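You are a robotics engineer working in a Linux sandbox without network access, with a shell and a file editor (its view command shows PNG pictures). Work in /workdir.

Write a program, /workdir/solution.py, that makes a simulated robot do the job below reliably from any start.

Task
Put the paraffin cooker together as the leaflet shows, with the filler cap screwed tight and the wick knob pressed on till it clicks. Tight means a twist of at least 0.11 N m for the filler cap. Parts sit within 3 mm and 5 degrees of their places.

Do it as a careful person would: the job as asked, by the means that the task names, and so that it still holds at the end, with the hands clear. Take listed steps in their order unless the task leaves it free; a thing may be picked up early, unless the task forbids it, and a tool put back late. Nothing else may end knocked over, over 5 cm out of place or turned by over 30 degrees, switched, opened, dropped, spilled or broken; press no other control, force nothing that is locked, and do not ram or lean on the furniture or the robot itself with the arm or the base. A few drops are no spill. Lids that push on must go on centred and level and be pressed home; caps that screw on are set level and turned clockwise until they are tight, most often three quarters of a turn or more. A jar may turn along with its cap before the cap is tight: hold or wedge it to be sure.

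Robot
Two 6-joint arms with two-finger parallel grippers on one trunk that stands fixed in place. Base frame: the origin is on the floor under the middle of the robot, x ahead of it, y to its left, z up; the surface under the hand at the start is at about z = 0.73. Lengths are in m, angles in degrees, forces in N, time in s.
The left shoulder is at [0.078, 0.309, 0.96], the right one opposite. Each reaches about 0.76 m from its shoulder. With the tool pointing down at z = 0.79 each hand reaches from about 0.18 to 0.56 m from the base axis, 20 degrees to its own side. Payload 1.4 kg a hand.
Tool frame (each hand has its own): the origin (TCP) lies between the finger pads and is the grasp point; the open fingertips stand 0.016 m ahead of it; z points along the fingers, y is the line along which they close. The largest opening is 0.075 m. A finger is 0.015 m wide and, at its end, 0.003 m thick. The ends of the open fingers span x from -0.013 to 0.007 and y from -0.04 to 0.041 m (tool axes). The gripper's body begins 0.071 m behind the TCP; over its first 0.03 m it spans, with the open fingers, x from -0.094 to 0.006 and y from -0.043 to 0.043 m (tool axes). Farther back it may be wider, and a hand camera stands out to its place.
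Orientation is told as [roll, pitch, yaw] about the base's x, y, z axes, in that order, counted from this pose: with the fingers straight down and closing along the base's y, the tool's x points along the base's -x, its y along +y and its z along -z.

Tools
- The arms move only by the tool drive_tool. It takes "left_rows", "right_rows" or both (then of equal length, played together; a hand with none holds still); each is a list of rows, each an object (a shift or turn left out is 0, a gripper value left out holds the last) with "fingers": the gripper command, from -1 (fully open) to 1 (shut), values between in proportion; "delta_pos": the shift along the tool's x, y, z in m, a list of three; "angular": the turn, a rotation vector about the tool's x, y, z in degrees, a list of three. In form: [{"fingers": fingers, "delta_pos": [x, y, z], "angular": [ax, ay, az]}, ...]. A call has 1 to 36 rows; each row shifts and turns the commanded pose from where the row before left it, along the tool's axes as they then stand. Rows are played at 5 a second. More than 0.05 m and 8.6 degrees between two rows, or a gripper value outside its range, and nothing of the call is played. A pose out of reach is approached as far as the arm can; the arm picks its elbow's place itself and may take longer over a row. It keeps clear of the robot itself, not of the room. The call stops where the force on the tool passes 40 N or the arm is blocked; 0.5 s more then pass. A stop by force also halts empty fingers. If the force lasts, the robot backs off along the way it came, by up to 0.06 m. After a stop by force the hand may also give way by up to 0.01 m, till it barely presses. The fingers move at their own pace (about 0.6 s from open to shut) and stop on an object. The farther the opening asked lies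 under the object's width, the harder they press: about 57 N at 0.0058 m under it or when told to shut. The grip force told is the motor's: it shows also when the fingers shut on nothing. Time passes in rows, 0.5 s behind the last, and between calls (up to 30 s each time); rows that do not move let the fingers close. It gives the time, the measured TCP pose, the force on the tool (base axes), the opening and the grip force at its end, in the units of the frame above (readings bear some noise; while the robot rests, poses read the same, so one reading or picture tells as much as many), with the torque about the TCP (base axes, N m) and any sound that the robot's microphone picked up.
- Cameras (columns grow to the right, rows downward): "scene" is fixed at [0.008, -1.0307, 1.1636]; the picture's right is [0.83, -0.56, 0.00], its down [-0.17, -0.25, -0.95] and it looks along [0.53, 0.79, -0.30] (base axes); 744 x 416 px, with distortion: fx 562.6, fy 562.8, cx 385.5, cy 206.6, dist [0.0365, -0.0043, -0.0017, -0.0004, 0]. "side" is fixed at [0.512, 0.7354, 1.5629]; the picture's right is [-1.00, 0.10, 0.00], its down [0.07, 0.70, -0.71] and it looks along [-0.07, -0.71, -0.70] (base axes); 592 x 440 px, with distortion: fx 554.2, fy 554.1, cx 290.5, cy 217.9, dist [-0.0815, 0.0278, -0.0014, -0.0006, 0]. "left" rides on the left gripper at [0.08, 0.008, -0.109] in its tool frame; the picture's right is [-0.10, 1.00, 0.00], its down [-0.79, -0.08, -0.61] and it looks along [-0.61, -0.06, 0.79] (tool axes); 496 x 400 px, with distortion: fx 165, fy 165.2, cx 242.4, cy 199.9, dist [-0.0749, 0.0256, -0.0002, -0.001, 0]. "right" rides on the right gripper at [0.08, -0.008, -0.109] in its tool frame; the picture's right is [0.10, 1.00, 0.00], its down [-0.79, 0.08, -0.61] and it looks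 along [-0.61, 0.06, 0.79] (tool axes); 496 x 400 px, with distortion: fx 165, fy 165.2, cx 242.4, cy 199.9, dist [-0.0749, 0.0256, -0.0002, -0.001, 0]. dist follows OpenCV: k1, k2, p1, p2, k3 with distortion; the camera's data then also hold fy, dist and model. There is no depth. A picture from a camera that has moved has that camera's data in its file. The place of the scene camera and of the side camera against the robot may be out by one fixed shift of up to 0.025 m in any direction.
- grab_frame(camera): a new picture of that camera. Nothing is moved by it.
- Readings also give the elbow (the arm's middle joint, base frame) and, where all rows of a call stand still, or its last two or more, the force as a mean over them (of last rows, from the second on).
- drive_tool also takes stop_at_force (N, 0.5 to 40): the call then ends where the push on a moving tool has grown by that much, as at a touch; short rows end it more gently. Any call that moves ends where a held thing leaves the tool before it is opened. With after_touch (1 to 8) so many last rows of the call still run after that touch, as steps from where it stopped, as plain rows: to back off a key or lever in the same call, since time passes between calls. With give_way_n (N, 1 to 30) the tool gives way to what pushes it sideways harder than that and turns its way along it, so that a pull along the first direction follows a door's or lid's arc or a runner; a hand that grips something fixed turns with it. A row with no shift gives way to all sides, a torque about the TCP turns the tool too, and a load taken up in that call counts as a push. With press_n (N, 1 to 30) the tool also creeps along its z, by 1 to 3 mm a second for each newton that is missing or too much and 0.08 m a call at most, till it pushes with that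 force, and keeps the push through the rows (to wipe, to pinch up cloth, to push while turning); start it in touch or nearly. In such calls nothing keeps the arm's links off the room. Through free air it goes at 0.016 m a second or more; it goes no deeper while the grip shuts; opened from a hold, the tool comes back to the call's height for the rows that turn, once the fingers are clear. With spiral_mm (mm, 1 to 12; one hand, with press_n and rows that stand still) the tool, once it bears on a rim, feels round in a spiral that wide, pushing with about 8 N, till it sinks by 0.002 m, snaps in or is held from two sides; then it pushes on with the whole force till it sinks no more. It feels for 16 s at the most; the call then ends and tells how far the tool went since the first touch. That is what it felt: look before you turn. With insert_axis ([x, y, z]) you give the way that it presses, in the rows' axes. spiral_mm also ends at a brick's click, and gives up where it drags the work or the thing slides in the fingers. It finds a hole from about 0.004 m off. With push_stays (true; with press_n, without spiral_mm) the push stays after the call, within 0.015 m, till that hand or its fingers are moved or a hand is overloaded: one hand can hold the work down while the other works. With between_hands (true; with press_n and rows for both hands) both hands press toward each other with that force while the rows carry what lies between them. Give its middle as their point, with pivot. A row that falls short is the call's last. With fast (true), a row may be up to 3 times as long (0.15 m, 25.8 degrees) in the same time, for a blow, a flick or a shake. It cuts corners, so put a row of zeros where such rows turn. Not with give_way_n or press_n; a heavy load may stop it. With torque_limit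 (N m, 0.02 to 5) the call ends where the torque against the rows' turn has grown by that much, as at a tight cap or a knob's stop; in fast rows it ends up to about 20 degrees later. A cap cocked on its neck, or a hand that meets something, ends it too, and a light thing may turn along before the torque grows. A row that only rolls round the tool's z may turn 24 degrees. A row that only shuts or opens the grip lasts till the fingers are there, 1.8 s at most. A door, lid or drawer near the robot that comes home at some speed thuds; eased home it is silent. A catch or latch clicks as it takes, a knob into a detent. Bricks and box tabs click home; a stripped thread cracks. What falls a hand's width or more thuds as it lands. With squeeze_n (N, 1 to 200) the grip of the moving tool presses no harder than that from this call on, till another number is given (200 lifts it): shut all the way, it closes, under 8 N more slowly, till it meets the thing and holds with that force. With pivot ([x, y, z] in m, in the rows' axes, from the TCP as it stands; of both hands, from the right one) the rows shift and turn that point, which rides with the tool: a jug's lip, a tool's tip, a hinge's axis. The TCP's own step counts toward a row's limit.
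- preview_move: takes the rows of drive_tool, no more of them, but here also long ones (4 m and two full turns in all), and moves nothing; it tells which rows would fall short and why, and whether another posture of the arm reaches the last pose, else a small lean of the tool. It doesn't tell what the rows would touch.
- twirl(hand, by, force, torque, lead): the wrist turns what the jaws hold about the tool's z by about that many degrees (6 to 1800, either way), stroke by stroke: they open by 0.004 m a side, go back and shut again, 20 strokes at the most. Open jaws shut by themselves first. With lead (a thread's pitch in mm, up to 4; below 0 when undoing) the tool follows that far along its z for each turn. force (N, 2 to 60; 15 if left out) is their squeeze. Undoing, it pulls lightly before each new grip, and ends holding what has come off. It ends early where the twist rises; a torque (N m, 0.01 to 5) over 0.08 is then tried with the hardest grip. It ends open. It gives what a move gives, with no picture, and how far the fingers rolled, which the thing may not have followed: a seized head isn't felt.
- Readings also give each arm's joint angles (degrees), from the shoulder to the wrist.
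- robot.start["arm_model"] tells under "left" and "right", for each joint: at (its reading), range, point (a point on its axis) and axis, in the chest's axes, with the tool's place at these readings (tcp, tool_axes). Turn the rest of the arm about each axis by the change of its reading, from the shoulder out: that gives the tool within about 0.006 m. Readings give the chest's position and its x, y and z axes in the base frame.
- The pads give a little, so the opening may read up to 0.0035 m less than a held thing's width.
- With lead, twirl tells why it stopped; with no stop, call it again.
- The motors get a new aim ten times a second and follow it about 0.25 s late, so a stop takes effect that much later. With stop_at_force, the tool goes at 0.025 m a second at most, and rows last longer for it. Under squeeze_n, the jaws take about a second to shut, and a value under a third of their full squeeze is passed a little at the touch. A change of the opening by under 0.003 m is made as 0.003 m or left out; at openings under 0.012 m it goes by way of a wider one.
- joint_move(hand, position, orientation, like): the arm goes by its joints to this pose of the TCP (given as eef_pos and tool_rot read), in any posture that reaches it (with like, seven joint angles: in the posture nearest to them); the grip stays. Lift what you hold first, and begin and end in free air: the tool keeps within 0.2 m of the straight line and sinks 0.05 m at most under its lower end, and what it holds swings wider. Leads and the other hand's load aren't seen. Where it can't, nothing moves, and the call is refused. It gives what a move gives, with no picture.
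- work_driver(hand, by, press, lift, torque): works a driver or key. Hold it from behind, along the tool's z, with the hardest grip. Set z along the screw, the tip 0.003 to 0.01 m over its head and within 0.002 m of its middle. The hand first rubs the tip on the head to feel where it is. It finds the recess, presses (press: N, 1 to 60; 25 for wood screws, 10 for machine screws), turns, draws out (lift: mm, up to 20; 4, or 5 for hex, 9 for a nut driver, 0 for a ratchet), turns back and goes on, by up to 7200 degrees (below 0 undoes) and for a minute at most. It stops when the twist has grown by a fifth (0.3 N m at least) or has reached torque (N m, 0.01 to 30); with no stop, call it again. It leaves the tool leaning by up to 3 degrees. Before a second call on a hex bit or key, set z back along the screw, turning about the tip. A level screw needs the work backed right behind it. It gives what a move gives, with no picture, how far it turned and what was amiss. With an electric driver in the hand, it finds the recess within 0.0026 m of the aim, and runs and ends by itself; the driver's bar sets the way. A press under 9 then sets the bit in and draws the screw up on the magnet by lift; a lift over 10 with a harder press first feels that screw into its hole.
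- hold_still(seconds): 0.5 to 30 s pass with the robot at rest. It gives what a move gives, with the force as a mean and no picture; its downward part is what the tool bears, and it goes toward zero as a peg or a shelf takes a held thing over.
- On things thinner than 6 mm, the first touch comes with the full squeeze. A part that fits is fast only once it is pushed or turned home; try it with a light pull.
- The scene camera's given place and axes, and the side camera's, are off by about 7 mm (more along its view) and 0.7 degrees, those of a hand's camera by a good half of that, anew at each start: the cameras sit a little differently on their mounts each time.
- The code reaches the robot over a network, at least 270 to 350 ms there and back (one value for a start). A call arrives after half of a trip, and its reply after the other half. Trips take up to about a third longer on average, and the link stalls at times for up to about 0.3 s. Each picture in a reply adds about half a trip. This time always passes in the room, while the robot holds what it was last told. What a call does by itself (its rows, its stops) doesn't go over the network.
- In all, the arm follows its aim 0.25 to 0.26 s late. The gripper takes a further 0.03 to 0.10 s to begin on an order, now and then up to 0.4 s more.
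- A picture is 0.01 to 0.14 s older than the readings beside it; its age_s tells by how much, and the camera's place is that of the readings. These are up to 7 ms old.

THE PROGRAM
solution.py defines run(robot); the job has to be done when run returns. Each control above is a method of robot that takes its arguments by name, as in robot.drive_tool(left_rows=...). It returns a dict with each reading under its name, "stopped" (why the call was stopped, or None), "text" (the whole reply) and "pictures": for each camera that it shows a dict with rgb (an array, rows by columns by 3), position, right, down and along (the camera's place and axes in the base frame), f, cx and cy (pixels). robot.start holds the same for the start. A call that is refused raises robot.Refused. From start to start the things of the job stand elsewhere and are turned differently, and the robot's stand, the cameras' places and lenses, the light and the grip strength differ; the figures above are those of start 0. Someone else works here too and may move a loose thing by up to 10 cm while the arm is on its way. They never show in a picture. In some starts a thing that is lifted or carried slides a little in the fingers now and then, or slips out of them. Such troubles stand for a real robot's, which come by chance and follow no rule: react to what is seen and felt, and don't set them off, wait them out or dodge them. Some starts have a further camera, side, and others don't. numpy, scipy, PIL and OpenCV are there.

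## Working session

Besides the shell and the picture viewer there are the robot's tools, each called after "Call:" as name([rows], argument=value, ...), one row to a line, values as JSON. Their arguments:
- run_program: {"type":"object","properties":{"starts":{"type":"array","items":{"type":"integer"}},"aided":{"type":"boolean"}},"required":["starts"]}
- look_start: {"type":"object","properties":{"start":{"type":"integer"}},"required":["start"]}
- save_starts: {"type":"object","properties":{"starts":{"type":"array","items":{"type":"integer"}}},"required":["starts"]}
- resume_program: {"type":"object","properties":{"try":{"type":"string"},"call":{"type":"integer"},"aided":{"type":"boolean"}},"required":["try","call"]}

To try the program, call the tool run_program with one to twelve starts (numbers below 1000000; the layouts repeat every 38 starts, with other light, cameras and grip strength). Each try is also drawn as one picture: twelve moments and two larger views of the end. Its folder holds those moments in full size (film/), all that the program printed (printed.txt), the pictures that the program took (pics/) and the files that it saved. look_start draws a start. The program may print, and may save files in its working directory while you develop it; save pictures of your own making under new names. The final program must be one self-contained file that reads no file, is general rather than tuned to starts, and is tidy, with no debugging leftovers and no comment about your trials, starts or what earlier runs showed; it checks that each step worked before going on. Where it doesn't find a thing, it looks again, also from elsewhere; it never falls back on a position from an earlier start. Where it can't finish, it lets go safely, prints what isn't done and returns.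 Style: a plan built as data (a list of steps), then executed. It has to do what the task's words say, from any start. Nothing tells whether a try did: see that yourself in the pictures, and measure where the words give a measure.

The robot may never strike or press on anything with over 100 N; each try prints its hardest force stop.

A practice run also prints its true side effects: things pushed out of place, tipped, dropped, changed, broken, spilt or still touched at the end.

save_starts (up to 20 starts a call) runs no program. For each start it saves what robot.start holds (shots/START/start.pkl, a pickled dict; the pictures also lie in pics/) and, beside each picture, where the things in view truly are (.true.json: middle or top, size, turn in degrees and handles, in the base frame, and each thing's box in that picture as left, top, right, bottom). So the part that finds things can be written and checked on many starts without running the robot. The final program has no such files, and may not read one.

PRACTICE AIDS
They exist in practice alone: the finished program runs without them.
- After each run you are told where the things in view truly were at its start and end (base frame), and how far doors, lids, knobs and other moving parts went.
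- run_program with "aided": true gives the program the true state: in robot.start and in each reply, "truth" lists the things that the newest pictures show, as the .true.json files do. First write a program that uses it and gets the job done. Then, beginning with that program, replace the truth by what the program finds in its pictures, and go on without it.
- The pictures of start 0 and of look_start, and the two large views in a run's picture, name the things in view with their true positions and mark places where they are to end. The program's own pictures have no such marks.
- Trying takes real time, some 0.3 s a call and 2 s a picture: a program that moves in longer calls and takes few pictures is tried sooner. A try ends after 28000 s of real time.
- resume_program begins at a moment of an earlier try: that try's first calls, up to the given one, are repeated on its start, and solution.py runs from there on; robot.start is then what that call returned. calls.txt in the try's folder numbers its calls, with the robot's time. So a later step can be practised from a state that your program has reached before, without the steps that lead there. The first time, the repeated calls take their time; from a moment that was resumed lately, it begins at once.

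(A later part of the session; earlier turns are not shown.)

```bash
cd /workdir; cat src/scene.py src/find.py
```

```text
# --------------------------------------------------------------------------- the scene

# Places of the tool from which the table is seen: x, y, heading and lean (degrees).
VIEWS = {'left': [(0.27, 0.40, 15, 12), (0.42, 0.32, 40, 22), (0.35, 0.30, -55, 30), (0.50, 0.20, -30, 28),
                  (0.28, 0.18, -5, 28), (0.36, 0.05, -55, 20), (0.33, 0.00, 25, 18)],
         'right': [(0.25, -0.50, 0, 20), (0.36, -0.48, 30, 33), (0.45, -0.35, -15, 30), (0.33, -0.30, -10, 10),
                   (0.42, -0.28, 45, 15), (0.45, -0.02, 25, 25), (0.30, -0.08, -15, 18)]}
VIEW_HEIGHTS = (0.96, 1.0)
OTHER_VIEWS = [(0.06, 0.05, -20), (-0.03, -0.06, 20)]
WORKTOP = (0.13, 0.85, -0.72, 0.56)
FOUND, FAINT, SHOWN = 0.27, 0.17, 0.38
ON_TABLE, NUDGED, SLID = spread_of(4, 0.1, 0.05, 2), spread_of(4, 0.1, 0.1, 3), spread_of(3, 4, 4, 2)
FALLEN = spread_of(3, 0.5, 1, 6)


class Moved(Trouble):
    """A thing has to be looked for."""


def around(place, reach):
    return place[0] - reach, place[0] + reach, place[1] - reach, place[1] + reach


class Scene:
    """What is known about the things on the table, and how more is found out."""

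    def __init__(self, robot, parts):
        self.hands = [Hand(robot, 'left'), Hand(robot, 'right')]
        self.parts = parts
        self.legs = [part for part in parts if part.kind is LEG]
        self.top = next(part for part in parts if part.kind is TOP)
        self.tank, self.rack = Thing('tank', TANK), Thing('leg rack', RACK)
        self.others = [Thing('candle pack', PACK), Thing('leaflet', LEAFLET), Thing('second leaflet', LEAFLET)]
        self.tracker = Tracker(self.hands, [self.tank, self.rack, *parts, *self.others])
        self.trusted, self.doubted, self.table = set(), [], None
        for hand in self.hands:
            self.tracker.seat_camera(hand.first_shot)

    def other(self, hand):
        return self.hands[hand is self.hands[0]]

    def placed(self, *but):
        return [(t.world, t.kind) for t in self.tracker.known() if t not in but and not isinstance(t.parent, Hand)]

    def room(self, hand, *but, parked=False, extra=()):
        """What is in this hand's way, with the other hand where it is or else parked."""
        other = self.other(hand)
        stand = hand.footing(hand.errors) @ frame(TABLE * UP)
        return Room([*self.placed(*but), *extra, (stand, ROBOT_STAND)],
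                    other.balls(other.rest_joints if parked else other.joints, other.load))

    def go(self, hand, T):
        hand.travel(self.room(hand), hand.joints_for(T))

    def park(self, hand):
        if span(hand.command, hand.chain(hand.rest_joints)[0])[0] > 0.02:
            hand.travel(self.room(hand), hand.rest_joints)

    # ----- following known things

    def shoot(self, hand):
        shot = hand.shoot()
        self.tracker.arrive(hand, shot.reading)
        return shot

    def follow(self, shot, thing, least=0.35, slack=None):
        """Takes in where a picture shows a thing, which may have shifted by about `slack`."""
        fit = self.tracker.measure(shot, thing)
        if slack is not None:
            loose = self.tracker.measure(shot, thing, slack)
            if loose.count >= 15 and loose.quality > max(fit.quality + (0.08 if fit.surprise < 5 else -0.05), 0.45):
                moved = self.rack if thing.parent is self.rack else thing
                self.tracker.loosen(moved, slack, moved.kind.middle)
                fit = loose
        fit.good = fit.count >= 15 and fit.quality > least and fit.surprise < 5
        if fit.good:
            self.tracker.accept(fit)
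        return fit

    def look(self, hand, *wanted):
        """Takes a picture; the wanted things have to be about where they are thought to be."""
        shot, gone = self.shoot(hand), []
        for thing in wanted:
            held = isinstance(thing.parent, Hand)
            fit = self.follow(shot, thing, 0.25 if thing.fell or thing in self.trusted else 0.35, SLID if held else NUDGED)
            if not fit.good and fit.count >= 15 and not held:
                gone.append(thing)
        for thing in (self.tank, *self.parts):
            if thing not in wanted and not thing.lost and thing.parent is None:
                if np.linalg.norm(thing.place - shot.camera[:3, 3]) < 0.36:
                    fit = self.follow(shot, thing, 0.45)
                    if fit.count >= 25 and fit.quality < 0.2 and thing not in self.trusted:
                        gone.append(thing)
        for thing in gone:
            (self.rack if thing.parent is self.rack else thing).lose()
        if gone:
            raise Moved(f'the {gone[0].name} is not where it was')
        return shot

    def settle(self, shots, *things):
        """Fits things to many pictures, the clearest fits first; gives how many were good."""
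        left = [(shot, thing) for shot in shots for thing in things]
        left = [(s, t) for s, t in left if np.linalg.norm(t.place - s.camera[:3, 3]) < 0.42 + 1.5 * t.kind.radius]
        left.sort(key=lambda pair: np.linalg.norm(pair[1].place - pair[0].camera[:3, 3]))
        count = len(left)
        for least in (0.62, 0.55, 0.48, 0.4):
            for shot, thing in list(left):
                self.tracker.arrive(shot.arm, shot.reading)
                if self.follow(shot, thing, least).good:
                    left.remove((shot, thing))
        return count - len(left)

    # ----- finding things

    def views(self, offset=(0, 0, 0)):
        """The views that a free hand can take, shifted by x, y and a turn in degrees."""
        found = []
        for hand in self.hands:
            room = self.room(hand, parked=True)
            for x, y, yaw, lean in VIEWS[hand.name] if hand.held is None else ():
                for z in VIEW_HEIGHTS:
                    T = frame((x + offset[0], y + offset[1], z), attitude((yaw + offset[2]) * DEG, lean * DEG))
                    q, reach = hand.posture(T)
                    if reach > 0 and hand.gap(room, q, hand.load) > 0.012:
                        found.append((hand, T))
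                        break
        return found

    def survey(self, views):
        shots = []
        for hand, T in views:
            self.park(self.other(hand))
            if hand.opening < WIDEST - 0.005:
                hand.jaws(WIDEST)
            with contextlib.suppress(NoWay):
                self.go(hand, T)
                shots.append(self.shoot(hand))
        return shots

    def find_tank(self, shots):
        """Finds the two big green things, and from them how the arms and their cameras are off."""
        places = [T for _, T in likely_places([Clues(shot, []) for shot in shots], GREEN_RING, WORKTOP, 0.01)]
        first = places[0]
        second = next((T for T in places if span(first, T)[0] > 0.17), None)
        if second is None:
            return False
        self.tank.kind, before = BARE_TANK, self.tracker.state()

        def agreement(pair):
            qualities = []
            for thing, T in zip((self.tank, self.top), pair):
                self.tracker.put(thing, None, T, spread_of(12, 0.1, 0.05, 0.1))
            for thing in (self.tank, self.top):
                fits = [self.tracker.measure(shot, thing) for shot in shots]
                qualities += sorted([fit.quality for fit in fits if fit.count > 60] + [0] * 4)[-4:]
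            return np.mean(qualities)

        agreement(max([(first, second), (second, first)], key=agreement))
        good = self.settle(shots, self.tank, self.top)
        self.tank.kind = TANK
        self.find_heading(self.tank, TANK, shots, 360)
        if good > 8 and self.settle(shots, self.tank) > 3:
            return True
        self.tracker.restore(before)
        return False

    def find_heading(self, thing, kind, shots, period):
        """Turns a thing about its axis to where the pictures show its details and the parts on it."""
        clues, turns = [Clues(shot, []) for shot in shots], np.arange(-period / 2, period / 2, 2) * DEG
        shapes = [(kind, np.eye(4)), *((part.kind, part.pose) for part in self.parts
                                       if part.parent is thing and part.kind in (KNOB, CAP))]
        values = [sum(scores(clues, shape, (turned(thing.world, turn) @ pose)[None])[0] for shape, pose in shapes)
                  for turn in turns]
        self.tracker.turn(thing, turns[np.argmax(values)])
        self.tracker.loosen(thing, spread_of(0, 0, 0, 2))
        return max(values)

    def clues(self, thing, shots):
        known = [t for t in self.tracker.known() if thing not in (t, t.parent) and not isinstance(t.parent, Hand)]
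        return [Clues(shot, known) for shot in shots], Room([(t.world, t.kind) for t in known])

    def places_for(self, thing, shots, area, attitudes, least=FOUND):
        """Where the pictures seem to show a thing on the table, clear of the known things; the likeliest first."""
        kind = {RACK: FULL_RACK, TANK: TANK_BODY}.get(thing.kind, thing.kind)
        clues, room = self.clues(thing, shots)
        return [T for value, T in likely_places(clues, kind, area, np.clip(kind.radius / 8, 0.003, 0.005), attitudes)
                if value > least and room.clearance(np.c_[apply(T, kind.core), np.zeros(len(kind.core))]) > 0]

    def find(self, thing, shots, area=WORKTOP, turns=(0,)):
        """Searches pictures for a thing that stands on the table."""
        least = FAINT if thing is self.tank else FOUND
        places = self.places_for(thing, shots, area, [on_table(0, 0, turn * DEG) for turn in turns], least)
        if not places:
            return False
        self.tracker.put(thing, None, places[0], ON_TABLE)
        if thing.kind in (TANK, POT_STAND):
            self.find_heading(thing, thing.kind, shots, 360 if thing is self.tank else 90)
        if thing is self.rack and self.legs[0].pose is None:
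            thing.kind = FULL_RACK
            self.settle(shots, thing)
            thing.kind = RACK
            for leg, at in zip(self.legs, RACK_HOLES):
                self.tracker.put(leg, thing, frame(np.r_[at, IN_RACK[2]] * MM), spread_of(0.4, 0.2, 0.5, 0.1))
        elif thing not in self.others and not self.settle(shots, thing) and thing is self.tank:
            thing.lose()
        return not thing.lost

    def find_loose(self, part, shots, area):
        """Searches pictures for a part that may have fallen over, and checks the likeliest places from near by."""
        attitudes = [T for tilt in part.tilts for T in part.kind.attitudes(tilt)]
        places = [T for T in self.places_for(part, shots, area, attitudes, FAINT) if not self.is_doubted(part, T)]
        for T in places[:3]:
            self.tracker.put(part, None, T, ON_TABLE)
            if self.inspect(part, shots) and not self.is_doubted(part, part.world):
                return True
            part.lose()
        return False

    def doubt(self, part):
        """What was taken for a fallen part may be something else, so the part is first looked for elsewhere."""
        if part.fell:
            self.doubted.append(apply(part.world, part.kind.middle))
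            part.lose()

    def is_doubted(self, part, T):
        return any(np.linalg.norm(apply(T, part.kind.middle) - place) < 0.04 for place in self.doubted)

    def close_views(self, part):
        """Up to three views of a part from near by and from different sides."""
        kind, options, views = part.kind, [], []
        middle, axis = apply(part.world, kind.middle), part.world[:3, 2]
        for hand in (hand for hand in self.hands if hand.held is None):
            room, load = self.room(hand, parked=True), hand.bare(WIDEST)
            for yaw, lean in itertools.product(np.arange(-120, 121, 30) * DEG, np.array([0, 20, 40, 60]) * DEG):
                for far in kind.size + np.array([0.05, 0.09, 0.14]):
                    T = frame(middle, attitude(yaw, lean)) @ frame(-far * UP)
                    strain = hand.strain(room, [T], load, 6)
                    if np.isfinite(strain):
                        camera = T @ hand.eye
                        side = unit(camera[:3, 3] - middle)
                        covered = self.tracker.covered(camera, apply(inverse(camera) @ part.world, kind.balls[:, :3]), part)
                        cost = 0.3 * strain + 15 * far + 4 * covered.mean() - 2 * abs(side @ axis) * bool(kind.falls.rim)
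                        options.append((cost, side, hand, T))
                        break
        while options and len(views) < 3:
            _, side, hand, T = min(options, key=lambda option: option[0])
            views.append((hand, T))
            options = [(cost + 3 * max(side @ other - 0.5, 0) + (by is not hand), other, by, T)
                       for cost, other, by, T in options if side @ other < 0.97]
        return sorted(views, key=lambda view: view[0].side)

    def inspect(self, part, shots=()):
        """Tells from near by how a part stands or lies, about where it is thought to be; or else it is lost."""
        kind, expected = part.kind, part.world
        shots = self.survey(self.close_views(part)) or shots
        part.lose()
        clues, before, guesses = self.clues(part, shots)[0], self.tracker.state(), []
        for tilt in part.tilts:
            for _, T in likely_places(clues, kind, around(apply(expected, kind.middle), 0.039), 0.002, kind.attitudes(tilt))[:1]:
                guesses.append(T)
                if np.sin(tilt) > 0.9 and not kind.falls.reversible:
                    guesses.append(on_table(*apply(T, kind.middle)[:2], heading(T) + np.pi) @ kind.resting(tilt))
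        verdicts = [(*self.weigh(part, T, clues, before), T[:3, 2] @ expected[:3, 2]) for T in guesses]
        value, state, _ = max(verdicts, key=lambda verdict: verdict[0] + 0.01 * verdict[2])
        self.tracker.restore(state if value > SHOWN else before)
        return value > SHOWN

    def weigh(self, part, T, clues, before):
        """How well pictures show a part near the frame T, and the tracker's state with it there."""
        kind, shots = part.kind, [c.shot for c in clues]
        self.tracker.restore(before)
        self.tracker.put(part, None, T, np.zeros(6))
        self.tracker.loosen(part, FALLEN, kind.middle)
        self.settle(shots, part)
        fits = [self.tracker.measure(shot, part) for shot in shots]
        edges = sum(fit.quality * fit.count for fit in fits) / (sum(fit.count for fit in fits) + 25)
        marks = np.concatenate([c.marks_seen(kind, part.world) for c in clues])
        contrast, facing = np.transpose([c.rim_seen(kind, part.world) for c in clues])
        rim = np.clip(facing @ (contrast - 0.2) / (facing.sum() + 0.2), -0.1, 0.15)
        return edges + 0.4 * (marks - 0.5).sum() / (len(marks) + 5) + rim - 0.04 * (T[2, 2] < -0.9), self.tracker.state()

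    def look_for(self, thing):
        """Looks for a thing near where it was last, then all over the table from other places."""
        def search(views, area):
            if thing.kind.falls.grips:
                return self.find_loose(thing, self.survey(views), area)
            return self.find(thing, self.survey(views), area, range(-80, 91, 10) if thing is self.rack else (0,))

        if thing.pose is not None:
            last = np.r_[thing.place[:2], TABLE]

            def clearness(view):
                X = apply(inverse(view[1] @ view[0].eye), last + np.array(ring(0.08, 0, 0, 8))[:, :3])
                return (~view[0].first_shot.blocked(X) / (X * X).sum(1)).sum()

            views = sorted(self.views(), key=clearness)[-3:]
            if search(sorted(views, key=lambda view: view[0].side), around(last, 0.16)):
                if np.linalg.norm((thing.place - last)[:2]) < 0.005:
                    self.trusted.add(thing)
                return
        if not any(search(self.views(offset), WORKTOP) for offset in OTHER_VIEWS):
            self.doubted.clear()
            raise Trouble(f'the {thing.name} is not to be found')

    def take_stock(self):
        """Finds everything on the table."""
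        shots = []
        for offset in [(0, 0, 0), *OTHER_VIEWS]:
            shots += self.survey(self.views(offset))
            if self.find_tank(shots):
                break
        else:
            raise Trouble('the tank is not to be found')
        pack, *leaflets = self.others
        for leaflet in leaflets:
            self.find(leaflet, shots, (0.5, 1.0, -0.4, 1.0))
        loose = [part for part in self.parts if part.kind not in (TOP, LEG)]
        for thing in [self.rack, pack, *sorted(loose, key=lambda part: -part.kind.radius)]:
            self.find(thing, shots)
        self.find_lost()
        self.table = ConvexHull([thing.place[:2] for thing in (self.tank, *self.parts)]).equations

    def find_lost(self):
        for thing in (self.tank, self.rack, *self.parts):
            if thing.lost:
                self.look_for(thing)


# --------------------------------------------------------------------------- finding

def ramp(value, low, high):
    return np.clip((value - low) / (high - low), 0, 1)


class Clues:
    """What a picture tells a search: the direction of its edges, its colours and what is in the way."""

    def __init__(self, shot, things):
        self.shot, self.camera = shot, shot.camera
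        image = shot.picture.smooth
        du, dv = (cv2.Sobel(image, -1, *order, scale=1 / 8) for order in ((1, 0), (0, 1)))
        power = (du * du + dv * dv).sum(-1) + 60
        doubled = np.dstack([(du * du - dv * dv).sum(-1) / power, 2 * (du * dv).sum(-1) / power])
        self.edges = np.dstack([cv2.GaussianBlur(doubled, (0, 0), 0.6), self.depth(things)])
        r, g, b = np.moveaxis(image + 10, -1, 0)
        total = r + g + b
        red, yellow, bright = (r - g) / total, (r + g - 2 * b) / 2 / total, total / 3
        grey = ramp(yellow, 0.085, 0.04) * ramp(np.abs(red), 0.1, 0.05)
        self.colours = {GREEN: ramp((g - np.maximum(r, b)) / total, 0.02, 0.08), RED: ramp(red, 0.15, 0.27),
                        DARK: np.maximum(ramp(bright, 100, 55), grey * ramp(bright, 170, 120)) * ramp(red, -0.15, -0.05),
                        LIGHT: grey * ramp(bright, 80, 140), BRASS: ramp(yellow, 0.11, 0.22) * ramp(red, 0.3, 0.2)}

    def depth(self, things):
        """For each pixel, how far away the gripper or a known thing blocks the view."""
        picture = self.shot.picture
        depth = np.full(picture.rgb.shape[:2], 9, np.float32)
        back = inverse(self.camera)
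        covers = [(apply(inverse(self.shot.arm.eye), block.corners), 0) for block in self.shot.blocks]
        covers += [(apply(back @ thing.world, thing.kind.balls[:, :3]), np.linalg.norm(apply(back, thing.place)))
                   for thing in things if thing.kind.solid]
        for X, far in sorted(covers, key=lambda cover: -cover[1]):
            X = X[X[:, 2] > 0.25 * np.linalg.norm(X, axis=1)]
            if len(X) > 2:
                hull = cv2.convexHull(picture.project(X).astype(np.int32))
                cv2.fillConvexPoly(depth, hull, far)
                cv2.polylines(depth, [hull], True, far, 3 if far else 7)
        depth[:2] = depth[-2:] = depth[:, :2] = depth[:, -2:] = 0
        return depth

    def evidence(self, kind, poses):
        """Sums over the edges and over the spots of a shape at places near each other.

        The rows are: agreement of the edges, their share in view, and the same for the spots.
        """
        picture, sums = self.shot.picture, np.zeros((4, len(poses)), np.float32)
        back = inverse(self.camera)
        mean = frame(poses[:, :3, 3].mean(0), poses[0, :3, :3])
        T = back @ mean
        centre = apply(T, kind.middle)
        far = np.linalg.norm(centre)
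        if far > 0.62 + kind.radius or centre[2] < 0.4 * far or not picture.inside(picture.project(centre), -40):
            return sums
        moves = ((poses[:, :3, 3] - mean[:3, 3]) @ back[:3, :3].T).astype(np.float32)[:, None]

        def seen(points):
            X = apply(T, points).astype(np.float32) + moves
            uv = picture.project(X)
            values = sample(self.edges, uv)
            return uv, values, (values[..., 2] ** 2 > (X * X).sum(-1)) & (X[..., 2] > 0.05)

        E = edge_points(kind.solids, inverse(T)[:3, 3], kind.size / 8)
        E = E[np.linspace(0, len(E) - 1, min(len(E), 48)).astype(int)]
        if len(E):
            n = picture.across(apply(T, E[:, :3]), E[:, 3:6] @ T[:3, :3].T, E[:, 6:9] @ T[:3, :3].T)[1]
            _, values, visible = seen(E[:, :3])
            agreement = values[..., 0] * (n[:, 0] ** 2 - n[:, 1] ** 2) + values[..., 1] * 2 * n[:, 0] * n[:, 1]
            sums[:2] = (agreement * visible).mean(1), visible.mean(1)
        spots = kind.spots if mean[2, 2] > 0.99 or not len(kind.falls.marks) else self.marks(kind, mean)
        if len(spots):
            uv, _, visible = seen(spots[:, :3])
            sums[2:] = (self.colour(uv, spots) * visible).mean(1), visible.mean(1)
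        return sums * min(1, (0.3 / far) ** 2)

    def colour(self, uv, spots):
        """How well the picture has the colours of these spots at their places."""
        return sum(sample(self.colours[tint][..., None], uv)[..., 0] * (spots[:, 3] == tint) for tint in set(spots[:, 3]))

    def marks(self, kind, T):
        """The marks of a shape that face the camera."""
        marks = kind.falls.marks
        return marks[~hidden(kind.solids, marks[:, :3], apply(inverse(T), self.camera[:3, 3]))]

    def marks_seen(self, kind, T):
        """How well each mark in view has its colour."""
        marks = self.marks(kind, T)
        X = apply(inverse(self.camera) @ T, marks[:, :3])
        uv = self.shot.picture.project(X)
        return (self.colour(uv, marks) + np.zeros(len(X)))[sample(self.edges, uv)[:, 2] > np.linalg.norm(X, axis=1)]

    def rim_seen(self, kind, T):
        """The contrast across the rim on a shape's underside, and how squarely that faces the camera."""
        pose, picture = inverse(self.camera) @ T, self.shot.picture
        X = apply(pose, [np.array(ring(kind.falls.rim + off, 0, 0, 16))[:, :3] for off in (-0.0025, 0.0025)])
        uv = picture.project(X)
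        if not kind.falls.rim or (sample(self.edges, uv)[..., 2] < np.linalg.norm(X, axis=-1)).any():
            return 0, 0
        inside, outside = np.log(picture.sample(uv).max(-1) + 15)
        return np.abs(inside - outside).mean(), max(unit(pose[:3, 3]) @ pose[:3, 2] - 0.3, 0)


def scores(clues, kind, poses):
    """How well the pictures speak for a shape at each of these places."""
    edge, edge_share, colour, colour_share = sum(c.evidence(kind, poses) for c in clues)
    if not kind.solids:
        return colour / (colour_share + 0.3)
    return edge / (edge_share + 0.3) * (0.25 + 0.75 * colour / (colour_share + 0.05) if len(kind.spots) else 1)


def likely_places(clues, kind, area, step, attitudes=(on_table(0, 0),)):
    """The best place in each tile of the table within (x0, x1, y0, y1), with its score, the best first."""
    side = step * int(np.ceil(0.08 / step))
    offsets = np.stack(np.meshgrid(*[np.arange(0, side - 1e-6, step)] * 2), -1).reshape(-1, 2)
    found = []
    for x in np.arange(area[0], area[1], side):
        for y in np.arange(area[2], area[3], side):
            for T in attitudes:
                poses = np.tile(T, (len(offsets), 1, 1))
                poses[:, :2, 3] += offsets + (x, y)
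                values = scores(clues, kind, poses)
                found.append((values.max(), poses[values.argmax()]))
    found.sort(key=lambda entry: -entry[0])
    places = [apply(T, kind.middle) for _, T in found]
    return [entry for i, entry in enumerate(found[:40])
            if all(np.linalg.norm(places[i] - other) > 0.02 for other in places[:i])]
```

```bash
cd /workdir; cat src/parts.py src/motion.py
```

```text
# --------------------------------------------------------------------------- the parts

class Grip:
    """A way to hold a part; lengths in mm.

    The fingers, `width` apart, reach down to `tip` over the part's foot. They pinch at `ahead` and
    `aside` of its axis, seen along the hand's heading, and stand off by `gap` while they are open.
    """

    def __init__(self, width, tip, gap=9, ahead=0, aside=0, square=False):
        self.width, self.tip = width * MM, tip * MM
        self.opening = min((width + 2 * gap) * MM, WIDEST)
        self.offset = np.array([ahead, aside, 0]) * MM
        self.square = square
        self.release = max(width + 8, 13) * MM

    def holds(self, opening):
        return max(self.width - 0.005, 0.001) < opening < self.width + 0.003

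    def tool(self, foot, yaw, lean):
        """The tool's frame for this grip on an upright part."""
        R = attitude(yaw, lean)
        height = self.tip - ((FINGERTIP - PINCH) @ R[2]).min()
        return frame(foot + rot_z(yaw) @ self.offset + height * UP - R @ PINCH, R)


class Falls:
    """How a part can lie: `tilts` of its axis in degrees, and `grips` whose `tip` is the pinch's place on the axis.

    Let go up to `spare` degrees short of a lesser tilt, it drops into that. A `reversible` part is the same end
    for end. The ends of others are told by `marks`, points (x, y, z, tint) on the surface, or by the radius `rim`
    of an edge that only the underside has.
    """

    def __init__(self, tilts=(), spare=0, grips=(), reversible=False, marks=(), rim=0):
        self.tilts, self.spare, self.grips = np.array([0, *tilts]) * DEG, spare * DEG, grips
        self.reversible, self.marks, self.rim = reversible, np.reshape(marks, (-1, 4)) * [MM, MM, MM, 1], rim * MM

    def lesser(self, tilt):
        return list(self.tilts[self.tilts < tilt - 30 * DEG])


class Kind:
    """What one sort of thing looks like, what room it takes and how it is held.

    `spots` are points (x, y, z, tint) of a telling colour. `bulk` lists upright rings (x, y, inner
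    radius, outer radius, foot, top) and `slabs` boxes (least corner, greatest corner), all in mm.
    `keyed` things repeat only every quarter turn.
    """

    def __init__(self, radius, height, solids, spots=(), bulk=None, slabs=(), grips=(), falls=Falls(), keyed=False):
        self.radius, self.height = radius * MM, height * MM
        self.solids, self.grips, self.falls, self.keyed = solids, grips, falls, keyed
        self.spots = np.reshape(spots, (-1, 4)) * [MM, MM, MM, 1]
        self.middle = UP * self.height / 2
        self.solid = not slabs
        self.size = np.hypot(self.radius, self.height / 2) * 1.05
        rings = [(0, 0, 0, radius, 0, height)] if bulk is None else bulk
        rows = [(x, y, (z0 + z1) / 2, (r1 - r0) / 2 if r0 else r1, 1e4, (z1 - z0) / 2, (r1 + r0) / 2 if r0 else 0)
                for x, y, r0, r1, z0, z1 in rings]
        rows += [(*np.add(low, high) / 2, *np.subtract(high, low) / 2, -1) for low, high in slabs]
        self.bulk = np.array(rows, float) * MM
        self.core = self.bulk[:, :3] + np.maximum(self.bulk[:, 6:], 0) * [1, 0, 0]
        hull = [(0, 0, 0, radius, 0, height)] if slabs else rings
        self.balls = MM * np.array([spot for x, y, _, r, z0, z1 in hull for z in np.linspace(z0, z1, 2 + int((z1 - z0) / 40))
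                                    for spot in ring(r, z, 0, int(np.clip(r / 2.5, 8, 28)), (x, y))])

    def resting(self, tilt):
        """Its frame when it leans toward x by `tilt` on a level top, with its middle over the origin."""
        if not tilt:
            return np.eye(4)
        r, z = self.solids[0].rz.T
        return frame((-self.middle[2] * np.sin(tilt), 0, (r * np.sin(tilt) - z * np.cos(tilt)).max()), rot_y(tilt))

    def attitudes(self, tilt):
        """Its frames at this tilt on the table, in all directions that look different."""
        turns = range(0, 180 if self.falls.reversible else 360, 15) if np.sin(tilt) > 0.2 else [0]
        return [on_table(0, 0, turn * DEG) @ self.resting(tilt) for turn in turns]

    def reversed(self, T):
        """The frame T with the ends changed over."""
        return T @ frame(self.height * UP, rot_x(np.pi))


def ring(radius, height, value, count=6, at=(0, 0)):
    return [(at[0] + radius * np.cos(a), at[1] + radius * np.sin(a), height, value)
            for a in np.arange(count) * 2 * np.pi / count]


def tube(inner, outer, height):
    return Lathe([(inner, 0), (outer, 0), (outer, height), (inner, height), (inner, 0)], '.Scc.')


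def puck(radius, height):
    return Lathe([(0, 0.3), (radius, 0.3), (radius, height - 0.4), (0, height - 0.4)], '.Ss.')


def rod(at=(0, 0), foot=0):
    return Lathe(np.add([(0, 0), (4, 0), (6, 2), (6, 123), (4, 125), (0, 125)], (0, foot)), '.sS.s.', ANY, at)


NECK, SPINDLE = (0, 76.9), (-76.9, 0)
SOCKETS = [(56.55 * x, 56.55 * y) for x in (1, -1) for y in (1, -1)]
IN_SOCKET = (80, 75, 49.5)
RACK_HOLES = [(x, 0) for x in (-67.5, -22.5, 22.5, 67.5)]
IN_RACK = (31, 28, 6)

GREEN_RING = Kind(99, 50, [], ring(80, 38, GREEN, 16))
TANK_BODY = Kind(99, 53, [Lathe([(0, 0), (88, 0), (95.8, 6), (99.2, 22), (97.3, 41.6), (92.7, 51.4), (50, 53),
                                 (50, 64.5)], '..ssss..', GREEN)], ring(88, 45, GREEN, 16),
                 bulk=[(0, 0, 60, 99, 0, 20)])
BARE_TANK = Kind(99, 86, [
    *TANK_BODY.solids,
    Lathe([(50, 64.5), (54.8, 64.5), (54.8, 74.8), (52, 74.8), (52, 68), (26.5, 68), (26.5, 73.5), (23.6, 73.5),
           (23.6, 52), (17.9, 52), (17.9, 72.2), (13.2, 72.2), (13.2, 82.7), (0, 82.7)], '..c....c..c.s.')])
TANK = Kind(99, 86, [
    *BARE_TANK.solids,
    Lathe([(12.4, 50), (12.4, 78.4), (9.4, 78.4), (9.4, 50)], '|cc.', ANY, NECK),
    Lathe([(6.6, 50), (6.6, 70.3), (2.2, 70.3), (2.2, 86), (0, 86)], '|c|s.', ANY, SPINDLE),
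    *(Lathe([(9.6, 50), (9.6, 75), (6.3, 75), (6.3, 50)], '|cc.', ANY, at) for at in SOCKETS)],
    spots=ring(8, 66, BRASS, 6, NECK) + ring(3, 62, BRASS, 3, SPINDLE),
    bulk=[(0, 0, 0, 99, 0, 53), (0, 0, 0, 55, 0, 75), (0, 0, 0, 14, 0, 83), (*NECK, 0, 12.5, 0, 79),
          (*SPINDLE, 0, 6.6, 0, 86), *((*at, 0, 9.6, 0, 75) for at in SOCKETS)], keyed=True)
STRAINER = Kind(12, 32, [Lathe([(0, 0.4), (8.4, 0.4), (8.4, 22), (11.7, 22), (11.7, 32), (7, 32), (7, 3), (0, 3)],
                               '.S.Scc..')], ring(9, 31, LIGHT),
                bulk=[(0, 0, 0, 8.5, 0, 22), (0, 0, 0, 12, 22, 32)], grips=[Grip(24, 22.5)],
                falls=Falls((81.5, 180), 10, [Grip(24, 27)]))
KNOB = Kind(15, 19, [puck(14.4, 19)], ring(9, 15, DARK), grips=[Grip(30, 4)],
            falls=Falls((90, 180), 24, [Grip(30, 9.5)], rim=2.8))
CAP = Kind(17, 23, [puck(16.7, 23)], ring(11, 19, RED), grips=[Grip(34, 5)],
           falls=Falls((90, 180), 24, [Grip(34, 11.5)], rim=12.8))
CARRIER = Kind(22.6, 38, [Lathe([(18.2, 0), (22.6, 0), (22.6, 23), (22.6, 38), (18.2, 38), (18.2, 0)], '.SCcc.')],
               ring(20.4, 37, LIGHT), grips=[Grip(45, 27)],
               falls=Falls((90, 180), 20, [Grip(45, 19)],
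                           marks=ring(20.4, -0.5, BRASS, 12) + ring(23, 8, BRASS, 12)
                           + ring(23, 30, LIGHT, 12) + ring(20.4, 38.5, LIGHT, 12)))
INNER_TUBE = Kind(18, 85, [tube(14.6, 17.8, 85)], ring(12, 70, DARK), grips=[Grip(36, 50)],
                  falls=Falls((90,), 8, [Grip(36, 44), Grip(36, 67)], reversible=True))
OUTER_TUBE = Kind(30, 84, [tube(26.8, 29.9, 84)], ring(24, 70, DARK), grips=[Grip(60, 52)],
                  falls=Falls((90,), 14, [Grip(60, 44), Grip(60, 67)], reversible=True))
JACKET = Kind(50, 94, [tube(47.2, 49.9, 94.2)], bulk=[(0, 0, 47, 50, 0, 94)],
              grips=[Grip(3, 72, gap=6, aside=y) for y in (-48.5, 48.5)],
              falls=Falls((90,), 20, [Grip(5.5, z, gap=9, ahead=x, aside=y) for z, x in ((86, 0), (78, 12), (93, 0))
                                      for y in (-48.5, 48.5)], reversible=True))
SPREADER = Kind(24, 27, [Lathe([(0, 0), (13, 0), (13, 10.4), (23.5, 10.4), (23.5, 12.4), (6.2, 12.4), (6.2, 26.5),
                                (0, 26.5)], '...ss|c.')], ring(16, 12, BRASS),
                bulk=[(0, 0, 0, 13, 0, 10), (0, 0, 0, 24, 10, 12.5), (0, 0, 0, 6, 0, 27)], grips=[Grip(12, 15)],
                falls=Falls((141, 180), 66, [Grip(47, 11.4)], rim=13))
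LEG = Kind(6, 125, [rod()], grips=[Grip(12, 98)], falls=Falls((90,), 0, [Grip(12, 108)], reversible=True))
TOP = Kind(99, 28, [Lathe([(56.2, 12.7), (98.8, 11.2), (98.8, 28.2), (96, 28.2), (96, 14.6), (56.2, 14.6),
                           (56.2, 12.7)], 'sSs..s.', GREEN)], ring(77, 15, GREEN, 12),
           bulk=[(0, 0, 55, 99, 0, 15), (0, 0, 95, 99, 0, 28)],
           grips=[Grip(44, 3, aside=y) for y in (-77, 77)], keyed=True)
TOP_SOCKETS = Kind(90, 12, [Lathe([(0, 0), (9.6, 0), (9.6, 11.6)], '.S.', DARK, at) for at in SOCKETS])
TOP_ASIDE = Kind(99, 28, [*TOP_SOCKETS.solids, Lathe([(0, 11.6), (98.5, 11.6), (98.5, 28.5), (0, 28.5)], '.Ss.', DARK)])
POT_STAND = Kind(92.5, 30.5, [Lathe([(83.8, 0), (92.5, 0), (92.5, 6.6), (83.8, 6.6), (83.8, 0)], 'ssss.', DARK),
                              *(box((32.4, -2.7, 0), (86.8, 2.7, 29.6), k * np.pi / 2, DARK) for k in range(4))],
                 ring(88.5, 4, DARK, 12), bulk=[(0, 0, 85, 92.5, 0, 8.5)],
                 slabs=[((33, -3, 0), (87, 3, 30.5)), ((-87, -3, 0), (-33, 3, 30.5)),
                        ((-3, 33, 0), (3, 87, 30.5)), ((-3, -87, 0), (3, -33, 30.5))],
                 grips=[Grip(6, 8, ahead=x, square=True) for x in (-50, 45)], keyed=True)
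RACK_BLOCK = box((-89, -17, 0), (89, 17, 28))
RACK = Kind(92, 28, [RACK_BLOCK, *(Lathe([(7.5, 28), (6.4, 28), (6.4, 20)], '.c.', ANY, at) for at in RACK_HOLES)],
            bulk=[], slabs=[((-90, -18, 0), (90, 18, 29))], keyed=True)
FULL_RACK = Kind(92, 131, [RACK_BLOCK, *(rod(at, IN_RACK[2]) for at in RACK_HOLES)], keyed=True)
PACK = Kind(80, 36, [box((-75, -27.5, 0), (75, 27.5, 36))], [(x, y, 34, BRASS) for x in (-60, 0, 60) for y in (-21, 21)],
            bulk=[], slabs=[((-77, -29, 0), (77, 29, 38))], keyed=True)
LEAFLET = Kind(225, 262, [Block([(x + dx, y, z) for dx in (0, 2) for y in (-210, 210) for x, z in ((-74, 4), (74, 261))],
                                [(0, 1), (0, 2), (1, 3), (2, 3)], LIGHT)],
               [(x, y, z, LIGHT) for x, z in ((-69, 13), (-30, 80), (69, 252)) for y in (-200, 200)], bulk=[],
               slabs=[((-76 + 19 * k, -212, 0), (110, 212, 37 + 33 * k)) for k in range(8)], keyed=True)
ROBOT_STAND = Kind(1, 1, [], bulk=[(60, y, 0, 68, 0, 270) for y in (-300, 300)],
                   slabs=[((-120, -480, 0), (163, 480, 152))])


# --------------------------------------------------------------------------- moving

class Trouble(Exception):
    """A step did not go as it should."""


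class NoWay(Trouble):
    """A hand cannot get to a place, and has not moved."""


class Room:
    """What is in a hand's way: shapes with their frames, and balls that fill the other arm."""

    def __init__(self, placed, other=None):
        back = np.array([inverse(T) for T, kind in placed for _ in kind.bulk])
        bulk = np.concatenate([kind.bulk for _, kind in placed])
        self.turn, self.shift = back[:, :3, :3], (back[:, :3, 3] - bulk[:, :3])[..., None]
        self.half, self.ring = bulk[:, 3:6, None], bulk[:, 6:]
        self.other = other

    def clearance(self, balls, table=True):
        P = self.turn @ balls[:, :3].T + self.shift
        P[:, 0] = np.where(self.ring >= 0, np.hypot(P[:, 0], P[:, 1]) - self.ring, P[:, 0])
        d = np.abs(P) - self.half
        gaps = np.sqrt((np.maximum(d, 0) ** 2).sum(1)) + np.minimum(d.max(1), 0)
        gaps = gaps.min(0)
        if table:
            gaps = np.minimum(gaps, balls[:, 2] - TABLE + 0.006 * (balls[:, 3] < 0.005))
        if self.other is not None:
            gaps = np.minimum(gaps, (cdist(balls[:, :3], self.other[:, :3]) - self.other[:, 3]).min(1) - 0.03)
        return (gaps - balls[:, 3]).min()


OWN_STAND = Room([(frame(TABLE * UP), ROBOT_STAND)])


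def between(A, B, t):
    return frame(A[:3, 3] + t * (B[:3, 3] - A[:3, 3]), A[:3, :3] @ rot_of(t * vector_of(A[:3, :3].T @ B[:3, :3])))


def span(A, B):
    """The shift and the turn from one frame to another."""
    step = twist(inverse(A) @ B)
    return np.linalg.norm(step[:3]), np.linalg.norm(step[3:])


def rising(T, by):
    return T, shifted(T, by * UP)


def eased(count):
    t = np.arange(1, count + 1) / count
    return t * t * (3 - 2 * t)


class Hand(Arm):
    """An arm that can be moved. `command` is the pose that its motors are believed to aim at."""

    def __init__(self, robot, name):
        super().__init__(name)
        self.robot, self.heard = robot, ''
        self.held = self.way = None
        self.note(robot.start)
        self.command, self.trust = self.reading, 1
        self.first_shot = Shot(self, robot.start['pictures'][name])

    def note(self, reply):
        roll, pitch, yaw = np.array(reply[self.name + '_tool_rot']) * DEG
        self.reading = frame(reply[self.name + '_eef_pos'], rot_z(yaw) @ rot_y(pitch) @ rot_x(roll) @ DOWN)
        self.opening = reply[self.name + '_opening']
        self.force = np.array(reply.get(self.name + '_mean force', reply[self.name + '_ft_force']))
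        self.moment = np.array(reply[self.name + '_moment'])

    def shoot(self):
        return Shot(self, self.robot.grab_frame(camera=self.name)['pictures'][self.name])

    @property
    def lag(self):
        """How far the tool is held back from its command; about 2 N push it back by 1 mm."""
        return self.reading[:3, 3] - self.command[:3, 3]

    def bare(self, opening):
        return hand_balls(opening, self.side)

    def laden(self, opening, kind, pose):
        return np.r_[self.bare(opening), np.c_[apply(pose, kind.balls[:, :3]), kind.balls[:, 3]]]

    @property
    def load(self):
        """Balls that fill the hand and what it holds, in the tool frame."""
        return self.bare(self.opening) if self.held is None else self.laden(self.opening, self.held.kind, self.held.pose)

    @property
    def foot(self):
        """The frame under the held part that is to go onto a seat."""
        return self.held.world @ inverse(self.way.landing)

    def sees(self, T, point):
        """Whether a point is in the picture with the tool at T."""
        X, picture = apply(inverse(T @ self.eye), point), self.first_shot.picture
        return X[2] > 0 and picture.inside(picture.project(X), 12)

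    @property
    def joints(self):
        return self.solve(self.command)[0]

    @property
    def rest_joints(self):
        """A posture out of the other arm's way."""
        return self.solve(frame(self.base + (0.2, 0.17 * self.side, 0.04), attitude(0.5 * self.side, 20 * DEG)))[0]

    def play(self, poses, opening=None, **options):
        """Commands the poses one by one; tells whether it got through them all."""
        for first in range(0, len(poses), 36):
            chain = [self.command, *poses[first:first + 36]]
            steps = [twist(inverse(a) @ b) for a, b in zip(chain, chain[1:])]
            rows = [{'delta_pos': s[:3].tolist(), 'angular': (s[3:] / DEG).tolist()} for s in steps]
            if opening is not None:
                rows[0]['fingers'] = float(np.clip(1 - 2 * opening / WIDEST, -1, 1))
            reply = self.robot.drive_tool(**{self.name + '_rows': rows}, **options)
            self.note(reply)
            self.heard += reply['text']
            self.command = chain[-1]
            cut_short = bool(reply['stopped']) or 'out of reach' in reply['text']
            if cut_short:
                self.command, self.trust = self.reading, 0
            if self.held is not None and opening is None and not self.way.grip.holds(self.opening):
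                part, self.held = self.held, None
                part.lose(fell=True)
                raise Trouble(f'the {part.name} slipped out of the fingers')
            if cut_short:
                return False
        return True

    def rest(self):
        """In free air the tool stands at its command, so the belief about that is corrected."""
        if np.linalg.norm(self.lag) > 0.003:
            self.trust = 0
        self.command = between(self.command, self.reading, 1 / (self.trust + 1))
        self.trust = min(self.trust + 1, 5)

    def jaws(self, opening, **options):
        self.play([self.command] * 4, opening, **options)

    def slide(self, goal, step=0.012, **options):
        """Takes the command along a straight line."""
        shift, turn = span(self.command, goal)
        count = int(1.5 * max(shift / step, turn / (5 * DEG))) + 1
        return self.play([between(self.command, goal, t) for t in eased(count)], **options)

    def glide(self, T, step=0.012, **options):
        """Takes the tool along a straight line through free air, till it is truly at T."""
        goal = self.reading_for(T)
        done = self.slide(goal, step, **options)
        if done:
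            self.rest()
            if span(self.reading, goal)[0] > 0.0025:
                done = self.slide(goal, step, **options)
        return done

    def lower(self, T):
        """Glides down to T with care; a stop that only the joints' friction caused is gone past."""
        for _ in range(3):
            before = self.reading[2, 3]
            if self.glide(T, stop_at_force=12):
                return self.lag[2] < 0.0025
            if self.reading[2, 3] > before - 0.001:
                break
        return False

    def touch_down(self, T, give=0.0035):
        """Goes toward T in short steps till something holds the tool back by `give`; tells whether it got there.

        The wrist is too soft for a stop by force, which would bend it far aside.
        """
        start, goal = self.command, self.reading_for(T)
        count = int(span(start, goal)[0] / 0.0035) + 1
        return all(self.slide(between(start, goal, t), 0.003) and self.lag[2] < give
                   for t in np.arange(1, count + 1) / count)

    def press(self, forces, done):
        """Bears straight down on what the shut fingers touch, with one force after the other till `done()`.

        The wrist is far softer than the arm, so each joint is aimed off by just what that force bends it.
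        """
        start, q = self.reading, self.solve(self.reading)[0]
        tips = np.array([apply(self.chain(q + self.errors[:6] + step)[0], (0, 0, 0.016))
                         for step in np.r_[np.zeros((1, 6)), 1e-5 * np.eye(6)]])
        bend = -(tips[1:, 2] - tips[0, 2]) / 1e-5 / STIFFNESS
        for force in forces:
            went = self.slide(shifted(self.chain(q + force * bend)[0], -force / 7000 * UP), 0.004)
            if done() or not went or np.linalg.norm((self.reading - start)[:2, 3]) > 0.007:
                break
        self.slide(start, 0.008)

    def sweep(self, postures):
        """Goes through these joint readings, halting at each."""
        poses, q = [], self.joints
        for goal in postures:
            count = 2
            while True:
                leg = [self.chain(q + t * (goal - q))[0] for t in np.r_[0, eased(count)]]
                worst = max(max(shift / 0.04, turn / (8 * DEG)) for shift, turn in map(span, leg, leg[1:]))
                if worst < 1:
                    break
                count = int(count * worst) + 1
            poses, q = poses + leg[1:] + leg[-1:], goal
        done = self.play(poses[:-1])
        if done:
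            self.rest()
        return done

    def raised(self, T, height):
        """A posture with the tool lifted to this height; it leans or draws back if it has to."""
        p, R = T[:3, 3], T[:3, :3]
        outward = unit((p - self.base) * [1, 1, 0])
        for back, lean in ((0, 0), (0, 10), (0.03, 0), (0.03, 10), (0.03, 20), (0.07, 20), (0.12, 30)):
            q, room = self.posture(frame(np.r_[p[:2], max(height, p[2])] - back * outward,
                                         rot_of(np.cross(outward, UP) * lean * DEG) @ R))
            if room > 1 * DEG:
                return q
        return None

    def gap(self, room, q, load):
        """The clearance in a posture. The robot also keeps off its stand by where it reads itself to be."""
        gap, read = room.clearance(self.balls(q, load)), self.chain(q)[0]
        if read[0, 3] < 0.35:
            gap = min(gap, OWN_STAND.clearance(np.c_[apply(read, load[:, :3]), load[:, 3]], table=False) - 0.003)
        return gap

    def leeway(self, room, route, load):
        """By how much a route keeps clearer of the room than it has to."""
        ends = [self.balls(q, load) for q in (route[0], route[-1])]
        allowed = [min(self.gap(room, q, load) - 0.003, 0.02) for q in (route[0], route[-1])]
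        least = np.inf
        for a, b in zip(route, route[1:]):
            count = int(np.abs(self.balls(a, load) - self.balls(b, load)).max() / 0.012) + 2
            for t in np.arange(1, count + 1) / count:
                q = a + t * (b - a)
                balls = self.balls(q, load)
                need = min(0.025, *(gap + 0.2 * np.abs(balls - end).max() for gap, end in zip(allowed, ends)))
                least = min(least, self.gap(room, q, load) - need)
                if least < -0.012:
                    return least
        return least

    def route(self, room, start, goal, load):
        """The postures of a low way between two postures that keeps clear of the room."""
        A, B = (self.footing(self.errors) @ self.chain(q + self.errors[:6])[0] for q in (start, goal))
        home = self.posture(frame(self.base + (0.3, 0, 0.09), attitude(0, 40 * DEG)))[0]
        routes = [[]]
        for height in np.arange(min(A[2, 3], B[2, 3]) + 0.03, 1.13, 0.03):
            up, down = self.raised(A, height), self.raised(B, height)
            if up is not None and down is not None:
                routes.append([up] * bool(height > A[2, 3]) + [down] * bool(height > B[2, 3]))
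        routes += [[*way[:1], home, *way[-1:]] for way in routes[::-2]]
        best, most = None, -0.012
        for way in routes:
            leeway = self.leeway(room, [start, *way, goal], load)
            if leeway > most:
                best, most = [*way, goal], leeway
            if leeway >= 0:
                break
        if best is None:
            raise NoWay(f'the {self.name} hand finds no clear way')
        return best

    def travel(self, room, goal):
        """Goes round what is in the room to these joint readings."""
        if not self.sweep(self.route(room, self.joints, goal, self.load)):
            if span(self.reading, self.chain(goal)[0])[0] > 0.008:
                raise Trouble(f'the {self.name} hand was stopped on its way')

    def joints_for(self, T):
        q, reach = self.solve(self.reading_for(T))
        if reach < -2 * DEG:
            raise NoWay(f'the {self.name} hand does not reach that far')
        return q

    def strain(self, room, poses, load, margin=2.0):
        """How awkward these poses are; infinite if they lack `margin` in degrees to a limit or mm to the room."""
        postures = []
        for T in poses:
            postures.append(self.posture(T))
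            if postures[-1][1] < margin * DEG:
                return np.inf
        reach = min(r for _, r in postures) / DEG
        gap = min(self.gap(room, q, load) for q, _ in postures) / MM
        if gap < margin:
            return np.inf
        q = postures[0][0]
        return 8 / max(reach, 0.5) + 10 / np.clip(gap, 0.5, 25) + 0.3 * q[4] ** 2 + 0.15 * q[5] ** 2
```

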